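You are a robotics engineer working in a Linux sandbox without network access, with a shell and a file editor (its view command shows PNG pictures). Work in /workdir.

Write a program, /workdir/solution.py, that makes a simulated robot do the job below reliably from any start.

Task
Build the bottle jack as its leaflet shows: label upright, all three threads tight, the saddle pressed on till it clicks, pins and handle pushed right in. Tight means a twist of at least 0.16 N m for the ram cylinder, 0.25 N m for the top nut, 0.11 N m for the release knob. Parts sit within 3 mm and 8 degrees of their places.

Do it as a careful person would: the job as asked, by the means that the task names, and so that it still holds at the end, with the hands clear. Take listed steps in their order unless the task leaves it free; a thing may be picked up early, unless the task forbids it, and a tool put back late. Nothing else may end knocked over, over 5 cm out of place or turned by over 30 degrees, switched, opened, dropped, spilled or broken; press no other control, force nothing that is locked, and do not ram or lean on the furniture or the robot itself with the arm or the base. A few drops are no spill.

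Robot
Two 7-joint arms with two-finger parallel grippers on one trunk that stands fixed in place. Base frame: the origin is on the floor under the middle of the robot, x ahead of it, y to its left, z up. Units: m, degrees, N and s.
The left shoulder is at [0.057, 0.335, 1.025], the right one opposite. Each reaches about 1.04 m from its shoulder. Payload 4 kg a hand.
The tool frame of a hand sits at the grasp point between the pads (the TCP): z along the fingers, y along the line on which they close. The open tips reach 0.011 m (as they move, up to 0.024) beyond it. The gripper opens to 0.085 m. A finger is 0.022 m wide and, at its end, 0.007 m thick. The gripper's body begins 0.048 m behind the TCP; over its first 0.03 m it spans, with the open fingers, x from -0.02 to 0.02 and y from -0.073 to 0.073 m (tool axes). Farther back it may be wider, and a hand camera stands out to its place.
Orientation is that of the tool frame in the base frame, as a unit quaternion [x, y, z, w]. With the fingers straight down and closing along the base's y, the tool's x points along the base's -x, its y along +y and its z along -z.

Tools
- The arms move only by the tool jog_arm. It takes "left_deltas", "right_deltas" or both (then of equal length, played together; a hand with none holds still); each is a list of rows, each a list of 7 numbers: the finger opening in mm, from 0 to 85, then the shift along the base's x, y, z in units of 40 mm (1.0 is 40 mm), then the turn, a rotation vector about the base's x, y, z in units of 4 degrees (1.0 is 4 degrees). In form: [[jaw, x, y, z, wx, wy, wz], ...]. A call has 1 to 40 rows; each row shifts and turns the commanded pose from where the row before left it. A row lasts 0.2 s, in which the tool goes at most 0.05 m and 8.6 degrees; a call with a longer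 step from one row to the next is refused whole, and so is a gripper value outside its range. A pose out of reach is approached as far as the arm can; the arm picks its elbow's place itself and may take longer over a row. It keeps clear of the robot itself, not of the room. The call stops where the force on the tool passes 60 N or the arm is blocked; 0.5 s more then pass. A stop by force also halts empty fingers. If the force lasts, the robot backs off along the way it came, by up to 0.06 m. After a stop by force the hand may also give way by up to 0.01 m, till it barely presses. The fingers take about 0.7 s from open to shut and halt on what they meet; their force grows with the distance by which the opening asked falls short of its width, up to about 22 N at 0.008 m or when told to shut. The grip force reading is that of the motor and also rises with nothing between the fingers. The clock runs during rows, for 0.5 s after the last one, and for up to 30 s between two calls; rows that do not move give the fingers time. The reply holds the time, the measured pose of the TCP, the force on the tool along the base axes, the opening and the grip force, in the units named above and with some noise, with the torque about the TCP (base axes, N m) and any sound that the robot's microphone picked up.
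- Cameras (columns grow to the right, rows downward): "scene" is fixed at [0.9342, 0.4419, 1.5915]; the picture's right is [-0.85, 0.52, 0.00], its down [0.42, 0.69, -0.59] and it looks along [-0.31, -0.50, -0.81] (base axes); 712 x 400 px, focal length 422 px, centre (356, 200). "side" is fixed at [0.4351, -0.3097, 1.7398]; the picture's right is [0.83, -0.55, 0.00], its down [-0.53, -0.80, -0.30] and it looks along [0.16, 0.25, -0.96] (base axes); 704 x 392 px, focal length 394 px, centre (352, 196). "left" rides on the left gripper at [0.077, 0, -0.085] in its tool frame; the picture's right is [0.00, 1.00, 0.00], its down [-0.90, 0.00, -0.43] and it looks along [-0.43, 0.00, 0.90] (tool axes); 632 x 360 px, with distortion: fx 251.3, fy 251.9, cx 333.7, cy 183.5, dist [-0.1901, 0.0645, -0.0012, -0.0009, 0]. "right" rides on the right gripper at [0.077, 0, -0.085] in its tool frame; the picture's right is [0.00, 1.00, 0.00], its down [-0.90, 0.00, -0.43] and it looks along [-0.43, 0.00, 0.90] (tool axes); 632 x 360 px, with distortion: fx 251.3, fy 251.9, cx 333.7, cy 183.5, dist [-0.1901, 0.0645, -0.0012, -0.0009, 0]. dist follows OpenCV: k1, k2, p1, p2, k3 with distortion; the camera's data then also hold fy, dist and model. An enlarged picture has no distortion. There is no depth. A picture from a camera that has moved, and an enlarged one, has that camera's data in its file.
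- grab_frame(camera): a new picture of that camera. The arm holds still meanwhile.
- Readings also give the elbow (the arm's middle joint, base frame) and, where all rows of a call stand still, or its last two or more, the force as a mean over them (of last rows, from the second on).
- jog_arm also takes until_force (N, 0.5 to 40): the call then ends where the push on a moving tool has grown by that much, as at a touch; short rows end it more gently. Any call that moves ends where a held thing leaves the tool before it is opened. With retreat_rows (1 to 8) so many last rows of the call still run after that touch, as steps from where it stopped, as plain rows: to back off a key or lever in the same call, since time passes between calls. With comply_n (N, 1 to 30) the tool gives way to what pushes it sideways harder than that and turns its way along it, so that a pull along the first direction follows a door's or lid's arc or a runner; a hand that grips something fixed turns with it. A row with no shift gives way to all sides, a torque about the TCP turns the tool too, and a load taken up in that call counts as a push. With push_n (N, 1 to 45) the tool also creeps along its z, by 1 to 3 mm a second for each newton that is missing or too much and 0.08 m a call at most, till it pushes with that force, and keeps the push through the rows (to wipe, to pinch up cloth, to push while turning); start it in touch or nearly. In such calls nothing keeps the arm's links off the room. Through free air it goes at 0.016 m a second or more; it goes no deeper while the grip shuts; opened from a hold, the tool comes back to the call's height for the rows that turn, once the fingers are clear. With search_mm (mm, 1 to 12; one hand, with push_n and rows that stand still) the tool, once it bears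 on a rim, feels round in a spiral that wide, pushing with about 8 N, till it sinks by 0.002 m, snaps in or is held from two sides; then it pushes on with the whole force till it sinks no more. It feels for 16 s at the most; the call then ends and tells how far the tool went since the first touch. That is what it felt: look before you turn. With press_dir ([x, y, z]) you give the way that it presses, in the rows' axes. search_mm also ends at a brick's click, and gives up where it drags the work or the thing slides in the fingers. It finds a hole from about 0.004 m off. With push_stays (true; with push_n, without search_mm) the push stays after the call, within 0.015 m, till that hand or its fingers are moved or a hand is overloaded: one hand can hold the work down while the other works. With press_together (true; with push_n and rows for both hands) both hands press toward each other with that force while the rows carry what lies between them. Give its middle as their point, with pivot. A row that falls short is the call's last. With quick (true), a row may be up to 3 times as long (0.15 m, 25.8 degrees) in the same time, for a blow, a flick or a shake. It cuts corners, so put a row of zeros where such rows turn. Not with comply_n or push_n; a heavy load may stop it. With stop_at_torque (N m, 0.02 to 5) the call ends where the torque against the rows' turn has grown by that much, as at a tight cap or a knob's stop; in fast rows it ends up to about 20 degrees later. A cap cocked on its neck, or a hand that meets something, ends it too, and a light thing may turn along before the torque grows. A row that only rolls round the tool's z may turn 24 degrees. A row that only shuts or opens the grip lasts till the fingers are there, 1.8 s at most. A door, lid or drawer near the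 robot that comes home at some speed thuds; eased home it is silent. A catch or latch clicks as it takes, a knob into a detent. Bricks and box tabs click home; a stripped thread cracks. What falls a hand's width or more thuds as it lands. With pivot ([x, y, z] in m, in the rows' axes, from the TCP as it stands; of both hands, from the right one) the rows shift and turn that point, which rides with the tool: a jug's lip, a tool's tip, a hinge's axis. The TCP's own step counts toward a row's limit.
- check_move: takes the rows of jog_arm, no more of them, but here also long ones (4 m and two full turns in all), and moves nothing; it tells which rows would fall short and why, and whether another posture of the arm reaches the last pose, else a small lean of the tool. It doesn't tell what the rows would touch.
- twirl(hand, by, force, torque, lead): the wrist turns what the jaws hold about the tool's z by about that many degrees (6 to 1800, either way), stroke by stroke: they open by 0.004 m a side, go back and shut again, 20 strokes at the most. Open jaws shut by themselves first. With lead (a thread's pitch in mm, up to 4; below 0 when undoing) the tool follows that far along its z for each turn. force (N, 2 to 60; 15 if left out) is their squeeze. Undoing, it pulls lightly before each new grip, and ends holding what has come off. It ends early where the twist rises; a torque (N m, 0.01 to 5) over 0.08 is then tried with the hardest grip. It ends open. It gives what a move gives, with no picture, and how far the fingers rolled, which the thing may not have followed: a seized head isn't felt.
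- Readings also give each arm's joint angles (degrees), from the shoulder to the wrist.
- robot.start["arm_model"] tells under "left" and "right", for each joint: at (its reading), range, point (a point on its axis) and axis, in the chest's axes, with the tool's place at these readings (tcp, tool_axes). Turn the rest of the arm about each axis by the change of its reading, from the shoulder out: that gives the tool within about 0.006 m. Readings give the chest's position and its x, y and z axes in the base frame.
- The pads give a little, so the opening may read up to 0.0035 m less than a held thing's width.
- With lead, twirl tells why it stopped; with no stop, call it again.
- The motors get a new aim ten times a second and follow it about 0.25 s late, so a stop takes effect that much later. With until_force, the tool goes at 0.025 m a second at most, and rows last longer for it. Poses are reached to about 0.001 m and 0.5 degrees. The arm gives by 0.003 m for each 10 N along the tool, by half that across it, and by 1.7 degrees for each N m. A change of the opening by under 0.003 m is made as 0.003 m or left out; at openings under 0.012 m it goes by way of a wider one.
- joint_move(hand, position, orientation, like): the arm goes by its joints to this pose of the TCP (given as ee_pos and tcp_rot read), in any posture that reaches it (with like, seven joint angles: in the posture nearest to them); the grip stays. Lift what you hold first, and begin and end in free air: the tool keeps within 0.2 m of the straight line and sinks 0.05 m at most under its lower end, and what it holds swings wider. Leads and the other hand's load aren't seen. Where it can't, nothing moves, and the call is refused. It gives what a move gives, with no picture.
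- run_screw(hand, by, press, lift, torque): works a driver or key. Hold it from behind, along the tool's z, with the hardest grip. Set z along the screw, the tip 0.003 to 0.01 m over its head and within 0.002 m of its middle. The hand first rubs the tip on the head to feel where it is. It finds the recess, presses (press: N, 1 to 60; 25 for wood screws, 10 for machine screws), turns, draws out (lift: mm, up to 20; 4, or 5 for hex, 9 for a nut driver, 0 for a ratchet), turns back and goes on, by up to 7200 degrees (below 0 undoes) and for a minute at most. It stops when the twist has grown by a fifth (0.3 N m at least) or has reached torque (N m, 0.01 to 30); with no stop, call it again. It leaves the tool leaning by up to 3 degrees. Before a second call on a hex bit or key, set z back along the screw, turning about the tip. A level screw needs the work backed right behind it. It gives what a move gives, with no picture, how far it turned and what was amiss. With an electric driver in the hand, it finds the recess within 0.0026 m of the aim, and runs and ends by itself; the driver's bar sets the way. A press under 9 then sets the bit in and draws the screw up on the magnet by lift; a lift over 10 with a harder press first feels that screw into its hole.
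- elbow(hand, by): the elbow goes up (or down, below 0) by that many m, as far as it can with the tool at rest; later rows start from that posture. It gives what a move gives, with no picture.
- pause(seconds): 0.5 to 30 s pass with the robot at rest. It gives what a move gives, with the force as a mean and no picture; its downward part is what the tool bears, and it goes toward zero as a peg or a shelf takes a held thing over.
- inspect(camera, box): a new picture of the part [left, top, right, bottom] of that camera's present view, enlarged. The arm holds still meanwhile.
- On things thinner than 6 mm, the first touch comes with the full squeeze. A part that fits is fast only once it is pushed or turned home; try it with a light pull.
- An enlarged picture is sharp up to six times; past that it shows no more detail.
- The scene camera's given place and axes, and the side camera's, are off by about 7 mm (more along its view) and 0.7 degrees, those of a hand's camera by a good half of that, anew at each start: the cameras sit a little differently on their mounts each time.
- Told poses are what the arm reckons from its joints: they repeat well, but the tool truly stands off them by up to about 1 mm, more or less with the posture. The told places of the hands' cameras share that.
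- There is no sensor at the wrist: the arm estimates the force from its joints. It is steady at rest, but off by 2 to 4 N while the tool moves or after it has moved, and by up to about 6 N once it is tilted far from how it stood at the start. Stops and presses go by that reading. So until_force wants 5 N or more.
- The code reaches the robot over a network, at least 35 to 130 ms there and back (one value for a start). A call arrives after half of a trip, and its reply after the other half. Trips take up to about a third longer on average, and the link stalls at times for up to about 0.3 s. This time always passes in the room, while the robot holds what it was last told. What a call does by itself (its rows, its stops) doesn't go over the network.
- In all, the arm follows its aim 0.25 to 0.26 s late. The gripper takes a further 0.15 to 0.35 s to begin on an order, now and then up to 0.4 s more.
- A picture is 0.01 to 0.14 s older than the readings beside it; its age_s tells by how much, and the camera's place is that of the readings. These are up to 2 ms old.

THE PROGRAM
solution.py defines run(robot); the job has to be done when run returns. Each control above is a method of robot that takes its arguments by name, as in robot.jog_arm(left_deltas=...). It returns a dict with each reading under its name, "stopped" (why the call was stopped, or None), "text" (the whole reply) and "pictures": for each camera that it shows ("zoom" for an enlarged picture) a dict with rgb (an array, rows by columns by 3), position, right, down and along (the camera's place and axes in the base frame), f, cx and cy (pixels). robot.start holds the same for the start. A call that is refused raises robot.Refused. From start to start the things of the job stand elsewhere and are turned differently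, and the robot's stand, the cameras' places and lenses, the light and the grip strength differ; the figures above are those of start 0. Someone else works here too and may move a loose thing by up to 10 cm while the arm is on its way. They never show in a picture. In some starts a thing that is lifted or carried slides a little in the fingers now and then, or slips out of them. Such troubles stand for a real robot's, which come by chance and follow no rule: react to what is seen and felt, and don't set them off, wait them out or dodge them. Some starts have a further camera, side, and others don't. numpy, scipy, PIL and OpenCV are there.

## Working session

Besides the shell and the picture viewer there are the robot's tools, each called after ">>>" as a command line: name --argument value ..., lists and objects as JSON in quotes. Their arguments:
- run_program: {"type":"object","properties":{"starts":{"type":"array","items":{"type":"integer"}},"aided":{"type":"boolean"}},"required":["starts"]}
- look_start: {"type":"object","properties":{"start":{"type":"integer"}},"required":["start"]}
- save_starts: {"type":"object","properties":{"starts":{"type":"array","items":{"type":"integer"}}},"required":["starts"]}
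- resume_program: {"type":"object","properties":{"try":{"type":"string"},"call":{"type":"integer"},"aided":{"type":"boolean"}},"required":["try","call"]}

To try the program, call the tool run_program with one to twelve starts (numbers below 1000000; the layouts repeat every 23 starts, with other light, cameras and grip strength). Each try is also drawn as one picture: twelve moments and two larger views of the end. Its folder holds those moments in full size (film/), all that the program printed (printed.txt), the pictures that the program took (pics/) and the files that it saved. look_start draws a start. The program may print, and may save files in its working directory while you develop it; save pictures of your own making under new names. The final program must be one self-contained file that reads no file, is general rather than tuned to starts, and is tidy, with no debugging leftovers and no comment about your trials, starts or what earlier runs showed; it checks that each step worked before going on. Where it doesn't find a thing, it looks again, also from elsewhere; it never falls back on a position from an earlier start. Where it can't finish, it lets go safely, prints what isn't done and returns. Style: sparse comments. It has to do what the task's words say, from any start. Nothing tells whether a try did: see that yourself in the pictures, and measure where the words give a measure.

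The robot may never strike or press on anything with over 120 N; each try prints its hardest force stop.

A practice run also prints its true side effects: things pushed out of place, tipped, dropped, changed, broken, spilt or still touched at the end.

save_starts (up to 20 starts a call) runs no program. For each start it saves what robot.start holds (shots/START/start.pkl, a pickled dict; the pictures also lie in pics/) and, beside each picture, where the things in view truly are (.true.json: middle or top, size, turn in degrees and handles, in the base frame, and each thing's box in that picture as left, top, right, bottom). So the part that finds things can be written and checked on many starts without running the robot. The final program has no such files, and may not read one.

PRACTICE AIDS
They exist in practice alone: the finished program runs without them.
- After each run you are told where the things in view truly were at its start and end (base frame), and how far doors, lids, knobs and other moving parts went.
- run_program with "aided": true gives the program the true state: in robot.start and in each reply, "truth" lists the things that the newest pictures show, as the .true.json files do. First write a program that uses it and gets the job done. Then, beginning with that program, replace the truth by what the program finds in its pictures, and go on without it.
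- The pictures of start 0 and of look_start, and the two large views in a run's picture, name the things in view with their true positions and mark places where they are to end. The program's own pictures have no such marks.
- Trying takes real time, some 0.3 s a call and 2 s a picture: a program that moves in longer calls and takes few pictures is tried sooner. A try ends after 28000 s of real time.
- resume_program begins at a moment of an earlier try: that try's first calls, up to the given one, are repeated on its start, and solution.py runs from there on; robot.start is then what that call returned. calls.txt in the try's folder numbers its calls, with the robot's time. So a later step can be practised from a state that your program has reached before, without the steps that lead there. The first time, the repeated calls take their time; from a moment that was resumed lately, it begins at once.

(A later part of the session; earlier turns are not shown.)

```bash
cd /workdir; ls; ls src tools; wc -l src/*; cat src/00_head.py src/10_hand.py
```

```text
lib0.py
pics
runs
shots
solution.py
src
start0
tools
src:
00_head.py
10_hand.py
15_shapes.py
20_vision.py
30_arm.py

tools:
dev.py
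kin0.py
lay.py
mont.py
pr.sh
px.py
zm.py
  321 src/00_head.py
   62 src/10_hand.py
   38 src/15_shapes.py
  208 src/20_vision.py
  201 src/30_arm.py
  830 total
"""Builds the bottle jack with two arms, finding and checking every part by fitting its edges in pictures."""
from collections import namedtuple
from functools import cached_property, lru_cache
from itertools import product

import cv2
import numpy as np
from scipy.spatial.transform import Rotation

MM = 0.001
X, Y, Z = np.eye(3)


# ---------------------------------------------------------------- geometry

def unit(v):
    v = np.asarray(v, float)
    return v / np.maximum(np.linalg.norm(v, axis=-1, keepdims=True), 1e-12)


def norm(v):
    return float(np.linalg.norm(v))


def wrap(degrees, period=360):
    return (degrees + period / 2) % period - period / 2


def shift(x=0.0, y=0.0, z=0.0):
    T = np.eye(4)
    T[:3, 3] = x if np.ndim(x) else (x, y, z)
    return T


def mm(x=0.0, y=0.0, z=0.0):
    return shift(x * MM, y * MM, z * MM)


def turn(axis, degrees, about=(0, 0, 0)):
    T = np.eye(4)
    T[:3, :3] = cv2.Rodrigues(unit(axis) * np.radians(degrees))[0]
    T[:3, 3] = about - T[:3, :3] @ about
    return T


def frame(p, y, z):
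    """The pose at p with that z axis and a y axis as near to y as it can be."""
    z = unit(z)
    x = unit(np.cross(y, z))
    T = shift(p)
    T[:3, :3] = np.c_[x, np.cross(z, x), z]
    return T


def inv(T):
    out = np.eye(4)
    out[:3, :3] = T[:3, :3].T
    out[:3, 3] = -T[:3, :3].T @ T[:3, 3]
    return out


def apply(T, points):
    return np.asarray(points) @ T[:3, :3].T + T[:3, 3]


def pos(T):
    return T[:3, 3].copy()


def yaw_of(T):
    return np.degrees(np.arctan2(T[1, 0], T[0, 0]))


def angle(a, b):
    return float(np.degrees(np.arccos(np.clip(unit(a) @ unit(b), -1, 1))))


def rotvec(R):
    return Rotation.from_matrix(R[:3, :3]).as_rotvec()


def twist_of(T):
    return np.r_[T[:3, 3], rotvec(T)]


def from_twist(v):
    T = shift(v[:3])
    T[:3, :3] = cv2.Rodrigues(np.array(v[3:], float))[0]
    return T


def blend(A, B, t):
    T = from_twist(np.r_[0, 0, 0, rotvec(B[:3, :3] @ A[:3, :3].T) * t]) @ A
    T[:3, 3] = pos(A) + (pos(B) - pos(A)) * t
    return T


def apart(A, B):
    """Distance and angle in degrees between two poses."""
    return norm(pos(A) - pos(B)), np.degrees(norm(rotvec(inv(A) @ B)))


def slack(x, y, z, rx, ry, rz):
    """How far a pose may be off along and about its own axes, in mm and degrees."""
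    return np.r_[np.array([x, y, z]) * MM, np.radians([rx, ry, rz])]


EYE = np.eye(4)
ALONG_X = turn(Y, 90)
ALONG_Y = turn(X, -90)


class Solid:
    """A box (three half sizes) or a tube (inner radius, outer radius, half length) about the origin of T."""

    def __init__(self, T, size, tube=False):
        self.T, self.size, self.tube = T, np.asarray(size, float), tube
        self.radius = norm(self.size[1:] if tube else self.size)
        half = np.abs(T[:3, :3]) @ (self.size[[1, 1, 2]] if tube else self.size)
        self.low, self.high = T[:3, 3] - half, T[:3, 3] + half

    def moved(self, T):
        return Solid(T @ self.T, self.size, self.tube)

    def local(self, points):
        return (points - self.T[:3, 3]) @ self.T[:3, :3]

    def distance(self, points):
        p = self.local(points)
        if self.tube:
            inner, outer, half = self.size
            r = np.hypot(p[:, 0], p[:, 1])
            d = np.c_[np.maximum(r - outer, inner - r) if inner else r - outer, np.abs(p[:, 2]) - half]
        else:
            d = np.abs(p) - self.size
        return np.linalg.norm(np.maximum(d, 0), axis=1) + np.minimum(d.max(1), 0)

    def hides(self, points, eye, skin=0.7 * MM):
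        p = self.local(points)
        d = self.local(eye) - p + 1e-12
        axes = [2] if self.tube else [0, 1, 2]
        half = np.maximum(self.size[axes] - skin, 0.2 * MM)
        a, b = (-half - p[:, axes]) / d[:, axes], (half - p[:, axes]) / d[:, axes]
        near, far = np.maximum(np.minimum(a, b).max(1), 0), np.minimum(np.maximum(a, b).min(1), 1)
        if not self.tube:
            return near < far
        dd = (d[:, :2] ** 2).sum(1)
        mid = -(p[:, :2] * d[:, :2]).sum(1) / dd
        miss = (p[:, :2] ** 2).sum(1) - mid ** 2 * dd
        out = np.sqrt(np.maximum((self.size[1] - skin) ** 2 - miss, 0) / dd)
        near, far = np.maximum(near, mid - out), np.minimum(far, mid + out)
        if not self.size[0]:
            return near < far
        bore = np.sqrt(np.maximum((self.size[0] + skin) ** 2 - miss, 0) / dd)
        return (near < far) & ((near < mid - bore) | (far > mid + bore))

    def surface(self, spacing):
        def ticks(half):
            return np.linspace(-half, half, int(np.ceil(2 * half / spacing)) + 1)
        if not self.tube:
            grid = np.stack(np.meshgrid(*map(ticks, self.size)), -1).reshape(-1, 3)
            return apply(self.T, grid[(np.abs(grid) > self.size - 1e-9).any(1)])
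        inner, outer, half = self.size
        radii = (inner + outer) / 2 + ticks((outer - inner) / 2)
        circles = [(outer, z) for z in ticks(half)] + [(r, z) for r in radii[:-1] for z in (-half, half)]
        return apply(self.T, np.concatenate([circle(r, z, int(6.3 * r / spacing) + 1) for r, z in circles]))


def circle(r, z, count):
    a = np.arange(count) * 2 * np.pi / count
    return np.c_[r * np.cos(a), r * np.sin(a), np.full(count, z)]


def block(x0, x1, y0, y1, z0, z1, T=EYE):
    return Solid(T @ mm((x0 + x1) / 2, (y0 + y1) / 2, (z0 + z1) / 2), np.abs([x1 - x0, y1 - y0, z1 - z0]) * MM / 2)


def tube(inner, outer, z0, z1, T=EYE):
    return Solid(T @ mm(z=(z0 + z1) / 2), np.array([inner, outer, (z1 - z0) / 2]) * MM, True)


def hidden(points, eye, solids):
    out = np.zeros(len(points), bool)
    if not len(points):
        return out
    middle = points.mean(0)
    reach = np.sqrt(((points - middle) ** 2).sum(1).max())
    ray = eye - middle
    for s in solids:
        c = s.T[:3, 3] - middle
        if norm(c - ray * np.clip(c @ ray / (ray @ ray), 0, 1)) < reach + s.radius:
            out |= s.hides(points, eye)
    return out


def clearance(points, solids, reach):
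    """The distance of each point from the nearest solid, up to reach."""
    flat = points.reshape(-1, 3)
    order = np.argsort(flat[:, 2])
    flat = flat[order]
    x, y, z = np.ascontiguousarray(flat.T)
    low, high = flat.min(0) - reach, flat.max(0) + reach
    nearest = np.full(len(flat), reach)
    for s in solids:
        if (s.low < high).all() and (s.high > low).all():
            (x0, y0, z0), (x1, y1, z1) = s.low - reach, s.high + reach
            a, b = np.searchsorted(z, (z0, z1))
            i = a + np.flatnonzero((x[a:b] > x0) & (x[a:b] < x1) & (y[a:b] > y0) & (y[a:b] < y1))
            if len(i):
                nearest[i] = np.minimum(nearest[i], s.distance(flat[i]))
    out = np.empty(len(flat))
    out[order] = nearest
    return out.reshape(points.shape[:-1])


Edges = namedtuple("Edges", "at along weight")


class Shape:
    """Skins, for their creases and outlines, and plain solids, for what they hide or hit. Sizes are in mm."""

    def __init__(self, *pieces):
        pieces = [p for piece in pieces for p in (piece if isinstance(piece, list) else [piece])]
        self.solids = [p for p in pieces if isinstance(p, Solid)]
        skins = [p for p in pieces if not isinstance(p, Solid)]
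        self.at, self.along, self.length, self.left, self.right = map(np.concatenate, zip(*skins))
        self.levels = [(normals * self.at).sum(1) for normals in (self.left, self.right)]
        self.sharp = (self.left * self.right).sum(1) < 0.85
        self.centre = (self.at.min(0) + self.at.max(0)) / 2
        self.radius = np.linalg.norm(self.at - self.centre, axis=1).max()
        self.hull = np.concatenate([s.surface(6 * MM) for s in self.solids] or [self.at])

    def placed(self, T):
        return [s.moved(T) for s in self.solids]

    def seen(self, T, eye, others=(), count=None):
        """The edges that show from eye, in the shape's own frame; with count, about that many samples of them."""
        local = apply(inv(T), eye)
        a, b = (normals @ local > level for normals, level in zip((self.left, self.right), self.levels))
        i = np.flatnonzero((a != b) | (self.sharp & a))
        weight = self.length[i] * np.where(a[i] != b[i], 1.0, 0.5)
        if count and count < len(i):
            i = i[np.searchsorted(np.cumsum(weight), (np.arange(count) + 0.5) / count * weight.sum())]
            weight = np.full(count, weight.sum() / count)
        shows = ~hidden(self.at[i], local, self.solids) & ~hidden(apply(T, self.at[i]), eye, others)
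        return Edges(self.at[i[shows]], self.along[i[shows]], weight[shows])


def loft(rings, T=EYE, spacing=2.5 * MM):
    """Edge samples of the skin over closed rings, each with the normals of the faces on its two sides."""
    v = apply(T, np.array(rings) * MM)
    nxt = np.roll(v, -1, 1)
    face = unit(np.cross(nxt[1:] - v[:-1], v[1:] - nxt[:-1]))
    start = np.r_[v[1:-1].reshape(-1, 3), v[:-1].reshape(-1, 3)]
    end = np.r_[nxt[1:-1].reshape(-1, 3), v[1:].reshape(-1, 3)]
    left = np.r_[face[:-1].reshape(-1, 3), face.reshape(-1, 3)]
    right = np.r_[face[1:].reshape(-1, 3), np.roll(face, 1, 1).reshape(-1, 3)]
    length = np.linalg.norm(end - start, axis=1)
    count = np.where((left * right).sum(1) < 0.9999, np.ceil(length / spacing), 0).astype(int)
    i = np.repeat(np.arange(len(count)), count)
    t = (np.arange(len(i)) - (np.cumsum(count) - count)[i] + 0.5) / count[i]
    return start[i] + (end - start)[i] * t[:, None], unit(end - start)[i], length[i] / count[i], left[i], right[i]


def lathe(profile, T=EYE, sides=48):
    """The profile (radius, height) runs outward along the bottom, up the outside and inward along the top."""
    return loft([circle(r, z, sides) for r, z in profile], T)


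def prism(outline, z0, z1, bevel=0.0, T=EYE):
    outline = np.array(outline, float)
    middle = (outline.min(0) + outline.max(0)) / 2
    half = outline.max(0) - middle
    inset = middle + (outline - middle) * (1 - bevel / half)
    levels = [(outline * 0 + middle, z0), (inset, z0), (outline, z0 + bevel),
              (outline, z1 - bevel), (inset, z1), (outline * 0 + middle, z1)]
    if not bevel:
        levels = levels[:2] + levels[4:]
    return loft([np.c_[o, np.full(len(o), z)] for o, z in levels], T)


def rectangle(x0, x1, y0, y1, radius=0.0):
    corners = [(x1 - radius, y1 - radius), (x0 + radius, y1 - radius), (x0 + radius, y0 + radius), (x1 - radius, y0 + radius)]
    arc = np.radians(np.linspace(0, 90, 7) if radius else [0])
    return [(x + radius * np.cos(a + k * np.pi / 2), y + radius * np.sin(a + k * np.pi / 2))
            for k, (x, y) in enumerate(corners) for a in arc]


def barrel(inner, outer, z0, z1, bevel=0.0, mouth=0.0, T=EYE):
    middle = (inner + outer) / 2 if inner else 0
    profile = [(middle, z0), (outer - bevel, z0), (outer, z0 + bevel), (outer, z1 - bevel), (outer - bevel, z1)]
    if inner:
        profile += [(inner + mouth, z1), (inner, z1 - mouth), (inner, z0 + mouth), (inner + mouth, z0)]
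    profile.append((middle, z0 if inner else z1))
    profile = [p for p, before in zip(profile, [None] + profile) if p != before]
    return [lathe(profile, T), tube(inner, outer, z0, z1, T)]


def slab(x0, x1, y0, y1, z0, z1, bevel=0.0, radius=0.0):
    return [prism(rectangle(x0, x1, y0, y1, radius), z0, z1, bevel), block(x0, x1, y0, y1, z0, z1)]


def mouth(radius, bevel, T):
    """The rim of a hole that goes down T's z axis."""
    return lathe([(radius + 2, 0), (radius + bevel, 0), (radius, -bevel), (radius, -2)], T, 32)


def cross_hole(y, z, half):
    return [mouth(5.4, 1, mm(side * half, y, z) @ turn(Y, side * 90)) for side in (-1, 1)]


def clevis_head(y, z0, z1):
    outline = [(10, -z0), (-10, -z0), (-10, 2 - z1), (-8, -z1), (8, -z1), (10, 2 - z1)]
    return [prism(outline, -6, 6, 0.4, mm(0, y) @ turn(Z, 90) @ ALONG_Y), block(-6, 6, y - 10, y + 10, z0, z1),
            *cross_hole(y, z1 - 11, 6)]


def torus(middle, thick):
    a = np.radians(np.arange(-1, 17) * 22.5)
    return [lathe(np.c_[middle + thick * np.cos(a), thick + thick * np.sin(a)]),
            tube(middle - thick, middle + thick, 0, 2 * thick)]

# ---------------------------------------------------------------- the gripper

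MOUNT = frame([0.077, 0, -0.0845], [-0.9026, 0, -0.4305], [-0.4305, 0, 0.9026])


def tip_reach(opening):
    """How far the fingertips stand beyond the TCP at that opening, in mm."""
    return np.sqrt(57.5 ** 2 - (opening / 2 - 5.7) ** 2) - 33


def link(a, b, thick, wide):
    a, b = np.array([0, *a]), np.array([0, *b])
    return block(-thick, thick, -wide, wide, -thick / 2, norm(b - a) + thick / 2, frame(a * MM, X, b - a))


@lru_cache(None)
def gripper(opening):
    """Pads and the rest of the hand as solids in the tool frame; the opening is in whole mm."""
    y, tip = opening / 2, tip_reach(opening)
    knuckle = np.array([y + 7.5, tip - 44.5])
    swing = np.arctan2(37, 44) - np.arctan2(knuckle[0] - 13.2, knuckle[1] + 77.5)
    crank = np.array([30.6, -83.5]) + 31.8 * np.array([np.cos(swing - 0.13), np.sin(swing - 0.13)])
    pads = [block(-11, 11, y, y + 7.5, tip - 37.5, tip)]
    body = [block(-8, 8, y + 7, y + 13, tip - 40, tip - 9),
            block(-13.5, 13.5, y + 1, y + 29, tip - 56, tip - 38),
            link((13.2, -77.5), knuckle, 6, 19.5),
            link(crank, knuckle + (18, -6.5), 6, 14),
            link((30.6, -83.5), crank, 7, 10)]
    pads, body = ([s.moved(turn(Z, a)) for s in side for a in (0, 180)] for side in (pads, body))
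    body += [block(-30, 30, -38, 38, -100, -64), tube(0, 43, -220, -88),
             block(30, 100, -24, 24, -128, -72), block(0, 85, -48, 48, -205, -140)]
    return pads, body


@lru_cache(None)
def hand_points(opening, coarse):
    """Points over the hand, with the room that each needs beside things and over the table."""
    pads, body = gripper(opening)
    groups = [(pads + [body[0], body[5]], 4, 0, 1), (body[1:5] + body[6:10], 8, 2, 10), (body[10:], 14, 7, 25)]
    rows = [np.c_[p, np.tile([side * MM, floor * MM], (len(p), 1))] for solids, spacing, side, floor in groups
            for p in (s.surface(spacing * MM * (2 if coarse else 1)) for s in solids)]
    return np.concatenate(rows)


def pad_faces(opening):
    """The edges of the pads' light side faces, which the hand's camera always sees."""
    y, tip = opening / 2, tip_reach(opening)
    lines = [((y + 1.5, tip - 36), (y + 1.5, tip - 4)), ((y + 6.6, tip - 36), (y + 6.6, tip - 13)),
             ((y + 2, tip - 37), (y + 6.1, tip - 37))]
    lines = np.array([[(11, side * y, z) for y, z in line] for line in lines for side in (-1, 1)]) * MM
    at = np.linspace(lines[:, 0], lines[:, 1], 12)
    span = np.broadcast_to(lines[:, 1] - lines[:, 0], at.shape).reshape(-1, 3)
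    return Edges(at.reshape(-1, 3), unit(span), np.sqrt(np.linalg.norm(span, axis=1) * 0.03) / 12)


def pad_patches(opening):
    """Points on those light faces, and points on the dark fingers round them."""
    y, tip = opening / 2, tip_reach(opening)
    light = [(a, b) for a in (2.4, 5.7) for b in (16, 23, 30, 35.8)]
    dark = [(7.8, 18), (7.8, 24), (7.8, 30), (0.4, 20), (0.4, 30), (4, 38.6)]
    return [np.array([(11, side * (y + a), tip - b) for a, b in patch for side in (-1, 1)]) * MM for patch in (light, dark)]
```

```bash
cd /workdir; cat src/15_shapes.py src/20_vision.py
```

```text
# ---------------------------------------------------------------- the things, each with its leading end at z = 0

BASE = Shape(slab(-60, 40, -105, 37, 0, 16, 0.6, 12), barrel(28.5, 33, 15, 31, 1.1, 1.3), barrel(16.3, 20.2, 15, 30, 0.4, 1),
             tube(20, 29, 15, 19.8), clevis_head(-54, 15, 96), barrel(7.2, 12, 15, 56, 1, 1, mm(0, -84)),
             barrel(4.1, 10, 15, 28, 0.8, 0.8, mm(-43, -44)))
KNOB = Shape(barrel(0, 4, 0, 17, 0.6), barrel(0, 12.3, 16, 27, 0.6))
O_RING = Shape(torus(26, 2))
WIPER = Shape(torus(14.6, 2.1))
CYLINDER = Shape(barrel(12.5, 16, 0, 118, 0.9, 0.3),
                 [lathe([(16, z - 2), (16, z - 0.7), (15.2, z), (16, z + 0.7), (16, z + 2)]) for z in (10.7, 107.3)])
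TANK = Shape(barrel(25, 28, 0, 100, 0.6, 0.6))
RAM = Shape(barrel(0, 12, 0, 149, 1), mouth(6, 1, mm(z=149)))
NUT = Shape(barrel(12.3, 28.3, 0, 12, 1), prism(circle(25.3, 0, 6)[:, :2], 11, 26, 0.6), tube(17.1, 22.5, 12, 26),
            mouth(17.1, 1, mm(z=26)), mouth(12.3, 0.5, mm(z=21.3)), tube(12.3, 18, 12, 21.3),
            [block(-12.6, 12.6, 18, 21.9, 12, 26, turn(Z, a)) for a in range(0, 360, 60)])
SADDLE = Shape(barrel(0, 5.8, 0, 11, 0.8), barrel(0, 18, 10, 20, 0.8))
PLUNGER = Shape(barrel(0, 7, 0, 58, 0.8), clevis_head(0, 57, 80))
LEVER = Shape(slab(-9.5, 9.5, -43.5, 14, 0, 25, 0.4), cross_hole(0, 11, 9.5), cross_hole(-30, 11, 9.5),
              barrel(8, 10.5, -81.5, -43, 0.8, 0.8, mm(z=14) @ ALONG_Y))
PIN = Shape(barrel(0, 5, 0, 31, 1), barrel(0, 8, 30, 40, 0.8))
HANDLE = Shape(barrel(5.5, 7.5, 0, 121, 0.8), barrel(0, 10, 120, 190, 1.5))


def pedestal(x, y, outer, spigot):
    return [*barrel(0, outer, 17, 27, 0.3, T=mm(x, y)), tube(0, spigot, 27, 30, mm(x, y))]


def cradle(x0, x1, y, half, top):
    return [p for side in (-1, 1) for p in slab(x0, x1, *sorted((y + side * half, y + side * (half - 3.5))), 17, top)]


SEAL_BOARD = Shape(slab(-130, 130, -88, 88, 0, 18, 0.6, 4), pedestal(-91, -45, 27, 22.5), pedestal(-79, 52, 15.7, 11.5),
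                   mouth(16.5, 0.5, mm(91, -46, 18)), mouth(12.5, 0.5, mm(8, 52, 18)))
PUMP_BOARD = Shape(slab(-125, 125, -95, 95, 0, 18, 0.6, 4), [p for y in (62, 4) for p in cradle(-92, -68, y, 9, 35)],
                   [p for x in (-65, 0, 60) for p in cradle(x - 8, x + 8, -65, 12.5, 38)],
                   mouth(7.5, 0.5, mm(39, 65, 18)), mouth(6.5, 0.5, mm(99, 66, 18)), mouth(4.5, 0.5, mm(98, 4, 18)))

# ---------------------------------------------------------------- pictures

GREY, RED, YELLOW, BLUE = range(4)


def direction(normals):
    return np.round(np.arctan2(normals[:, 1], normals[:, 0]) * 12 / np.pi).astype(int) % 12


def camera_pose(picture):
    return frame(picture["position"], picture["down"], picture["along"])


class View:
    """An undistorted picture with its camera's pose and the solids that stand in its way."""

    def __init__(self, picture, T, screens=()):
        self.rgb = picture["rgb"]
        self.f, self.centre = picture["f"], np.array([picture["cx"], picture["cy"]]) - 0.5
        self.T, self.screens = T, list(screens)
        self.size = np.array(self.rgb.shape[1::-1])
        self.blank = np.zeros(self.rgb.shape[:2], bool)
        self.levels, self.stacks = {}, {}

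    @property
    def eye(self):
        return self.T[:3, 3]

    def project(self, points):
        c = (points - self.eye) @ self.T[:3, :3]
        depth = np.maximum(c[..., 2], 0.01)
        return c[..., :2] / depth[..., None] * self.f + self.centre, depth

    def inside(self, uv, border=3):
        column, row = np.clip(uv, 0, self.size - 1).astype(int).T
        return ((uv > border) & (uv < self.size - 1 - border)).all(-1) & ~self.blank[row, column]

    def colours(self, points):
        uv = self.project(points)[0].astype(np.float32).reshape(len(points), -1, 2)
        rgb = cv2.remap(self.rgb, uv, None, cv2.INTER_LINEAR, borderMode=cv2.BORDER_REPLICATE)
        return rgb.reshape(points.shape).astype(float)

    def tints(self, points):
        r, g, b = ((self.colours(points) + 10) / self.white).T
        return np.select([r > 1.6 * g, r > 1.45 * b, b > 1.35 * r], [RED, YELLOW, BLUE], GREY)

    @cached_property
    def white(self):
        pixels = self.rgb[::4, ::4][~self.blank[::4, ::4]] + 10.0
        order = np.argsort(pixels[:, 0] / pixels[:, 2])
        return np.median(pixels[order[len(order) // 10:len(order) // 3]], axis=0)

    def slopes(self, level):
        """Slopes of log brightness in each colour at half size per level, in units of the picture's grain."""
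        if level not in self.levels:
            image = self.rgb.astype(np.float32)
            for _ in range(level):
                image = cv2.pyrDown(image)
            image = np.log(cv2.GaussianBlur(image, (0, 0), 0.6 if level else 1.0) + 30)
            gx, gy = (cv2.Sobel(image, cv2.CV_32F, k, 1 - k, scale=0.125) for k in (1, 0))
            grain = max(np.percentile(np.sqrt((gx * gx + gy * gy).sum(2)), 35), 0.003)
            self.levels[level] = gx / grain, gy / grain
        return self.levels[level]

    def outlines(self, level):
        """For each of twelve directions, how much an edge stands out near each pixel."""
        if level not in self.stacks:
            gx, gy = self.slopes(level)
            xx, xy, yy = (gx * gx).sum(2), (gx * gy).sum(2), (gy * gy).sum(2)
            layers = []
            for a in np.radians(np.arange(0, 180, 15)):
                across = np.maximum(xx * np.cos(a) ** 2 + xy * np.sin(2 * a) + yy * np.sin(a) ** 2, 0)
                clean = np.maximum(np.sqrt(across) - 1.5 * np.sqrt(np.maximum(xx + yy - across, 0)), 0) ** 2
                near = cv2.dilate((clean / (clean + 9)).astype(np.float32), np.ones((3, 3)))
                layers.append(np.pad(near - 0.7 * cv2.GaussianBlur(near, (0, 0), 6), 1))
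            self.stacks[level] = np.array(layers)
        return self.stacks[level]

    def claim(self, shape, T, others):
        """Takes the edges of a known thing out of the search for the others."""
        uv, normal, _, _, inside = self.lay(T, shape.seen(T, self.eye, others))
        stack = self.outlines(1)
        layers, (columns, rows) = direction(normal[inside]), np.round(uv[inside] / 2).astype(int).T + 1
        for k, i, j in product((-1, 0, 1), range(-2, 3), range(-2, 3)):
            stack[(layers + k) % 12, rows + i, columns + j] = 0

    def lay(self, T, edges):
        """Where the edges fall in the picture: points, normals, depths and weights, and which fall inside."""
        at = apply(T, edges.at)
        uv, depth = self.project(at)
        tangent = self.project(at + edges.along @ T[:3, :3].T * 1e-4)[0] - uv
        foreshortening = np.minimum(np.linalg.norm(tangent, axis=1) * depth / self.f / 1e-4, 1)
        normal = unit(tangent)[:, ::-1] * (1, -1)
        return uv, normal, depth, edges.weight * foreshortening, self.inside(uv) & (depth > 0.02)

    def search(self, uv, normal, spread):
        """The offset along each normal to the edge that the picture shows near it, and how sure that is."""
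        level = int(np.clip(np.log2(max(spread, 1) / 1.8), 0, 3))
        scale = 2 ** level
        spread = max(spread / scale, 1.1)
        steps = np.arange(-int(2.5 * spread) - 2, int(2.5 * spread) + 3)
        line = uv[:, None] / scale + normal[:, None] * steps[:, None]
        tangent = (normal[:, ::-1] * (1, -1))[:, None]
        gx, gy = (sum(cv2.remap(g, (line + k * tangent).astype(np.float32), None, cv2.INTER_LINEAR)
                      for k in (-1.5, 0, 1.5)) / 3 for g in self.slopes(level))
        nx, ny = normal[:, None, None, 0], normal[:, None, None, 1]
        across = np.linalg.norm(gx * nx + gy * ny, axis=2)
        lengthwise = np.linalg.norm(gy * nx - gx * ny, axis=2)[:, 1:-1]
        a, b, c = across[:, :-2], across[:, 1:-1], across[:, 2:]
        offset = steps[1:-1] + np.clip(0.5 * (c - a) / np.maximum(2 * b - a - c, 1e-6), -0.5, 0.5)
        clean = np.maximum(b - 1.5 * lengthwise, 0) * (b >= a) * (b > c)
        strength = clean ** 2 / (clean ** 2 + 9)
        near = strength * np.exp(-0.5 * (offset / spread) ** 2)
        pull = near * np.sqrt(clean)
        return scale * (pull * offset).sum(1) / (pull.sum(1) + 1e-9), near.max(1)


Fit = namedtuple("Fit", "T score length")
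COARSE = (4, 2.5, 1.5, 0.8, 0.45, 0.3)
FINE = (1.5, 0.8, 0.45, 0.3)


def match(view, T, edges, spread):
    """For each edge sample: how a small motion of the shape shifts it, how far off it is, its weight and sureness."""
    uv, normal, depth, weight, inside = view.lay(T, edges)
    if inside.sum() < 4:
        return np.zeros((0, 6)), np.zeros(0), np.zeros(0), np.zeros(0)
    uv, normal, depth, weight, at = (a[inside] for a in (uv, normal, depth, weight, edges.at))
    offset, sure = view.search(uv, normal, spread * view.f / np.median(depth))
    pull = np.c_[normal, -(normal * (uv - view.centre)).sum(1) / view.f] @ view.T[:3, :3].T @ T[:3, :3]
    return np.c_[pull, np.cross(at, pull)], offset * depth / view.f, weight, sure


def solve(measure, T, give, spreads):
    """Moves T, held to its start by give, till the matches that measure(T, spread) lists agree."""
    start, stiffness = T, np.diag(1 / np.maximum(give, 1e-6) ** 2)
    for spread in np.repeat(spreads, 3) * MM:
        J, off, weight, sure = map(np.concatenate, zip(*measure(T, spread)))
        w = weight * sure / (6 * MM * spread ** 2)
        H = J.T @ (J * w[:, None]) + stiffness
        T = T @ from_twist(np.linalg.solve(H, J.T @ (w * off) - stiffness @ twist_of(inv(start) @ T)))
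    overall, floor = weight @ sure / (weight.sum() + 5 * MM), np.eye(3) * (0.02 * weight.sum() + MM)
    found, expected = (J[:, :3].T @ (J[:, :3] * w[:, None]) for w in (weight * sure, weight))
    weakest = np.linalg.eigvals(np.linalg.solve(expected + floor, found + overall * floor)).real.min()
    return Fit(T, float(overall + weakest) / 2, float(weight.sum()))


def fit(shape, T, views, give, others=(), spreads=COARSE):
    shown = {}

    def measure(T, spread):
        if spread not in shown:
            shown[spread] = [shape.seen(T, v.eye, [*v.screens, *others], 600) for v in views]
        return [match(v, T, edges, spread) for v, edges in zip(views, shown[spread])]
    return solve(measure, T, give, spreads)



def mosaic(views, low, high, level, pixel=0.8 * MM):
    """Joins pictures taken from one spot into one that looks straight down on the area from low to high."""
    eye = views[0].eye
    grid = np.stack(np.meshgrid(np.arange(high[1], low[1], -pixel), np.arange(high[0], low[0], -pixel)), -1)
    points = np.dstack([grid[..., ::-1], np.full(grid.shape[:2], level)]).astype(np.float32)
    total, weights = np.zeros(points.shape, np.float32), np.zeros(points.shape[:2], np.float32)
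    for view in views:
        uv = view.project(points)[0].astype(np.float32)
        weight = np.clip(np.minimum(uv, view.size - 1 - uv).min(2), 0, 40) ** 2 * view.f ** 2
        total += cv2.remap(view.rgb, uv, None, cv2.INTER_LINEAR) * weight[..., None]
        weights += weight
    picture = {"rgb": (total / np.maximum(weights, 1e-9)[..., None]).astype(np.uint8), "f": (eye[2] - level) / pixel,
               "cx": (high[1] - eye[1]) / pixel + 0.5, "cy": (high[0] - eye[0]) / pixel + 0.5}
    view = View(picture, frame(eye, -X, -Z), views[0].screens)
    view.blank = cv2.dilate((weights == 0).astype(np.uint8), np.ones((7, 7))) > 0
    return view


def vote(shape, T, view, xs, ys, level):
    """How well the edges of a mosaic bear out the shape at T, shifted by each of xs and each of ys."""
    edges = shape.seen(T, view.eye, count=72)
    uv, normal, depth, weight, _ = view.lay(T, edges)
    stack, scale = view.outlines(level), 2 ** level
    rows, columns = (np.clip(np.round((uv[:, [k]] - np.outer(view.f / depth, steps)) / scale) + 1, 0, size - 1).astype(int)
                     for k, steps, size in zip((1, 0), (xs, ys), stack.shape[1:]))
    index = ((direction(normal)[:, None] * stack.shape[1] + rows) * stack.shape[2])[:, :, None] + columns[:, None]
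    return np.tensordot(weight / (weight.sum() + 1e-9), stack.take(index), 1)


def hunt(shape, rests, views, low, high, count=8):
    """The likeliest poses of the shape between low and high; each rest is a pose and how far to turn it."""
    level = 2 if shape.radius > 0.1 else 1
    step, found, best = 1.2 * MM * 2 ** level, [], []
    cells = np.ceil((np.array(high) - low) / (0.35 if level == 2 else 0.19)).astype(int)
    xs, ys = (np.array_split(np.arange(a, b, step), n) for a, b, n in zip(low, high, cells))
    for rest, span in rests:
        width = np.linalg.norm(apply(rest, shape.hull)[:, :2], axis=1).max()
        for yaw in np.linspace(0, span, int(np.radians(span) * width / (2 * step)) + 1, endpoint=False):
            for x, y in product(xs, ys):
                T = shift(x.mean(), y.mean()) @ turn(Z, yaw) @ rest
                votes = sum(vote(shape, T, view, x - x.mean(), y - y.mean(), level) for view in views)
                for _ in range(2):
                    i, j = np.unravel_index(votes.argmax(), votes.shape)
                    found.append((votes[i, j], shift(x[i] - x.mean(), y[j] - y.mean()) @ T))
                    votes[max(i - 5, 0):i + 6, max(j - 5, 0):j + 6] = -1
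    for _, T in sorted(found, key=lambda f: -f[0])[:600]:
        if len(best) < count and all(norm(apply(T - B, shape.centre)) > 12 * MM or apart(T, B)[1] > 20 for B in best):
            best.append(T)
    return best
```

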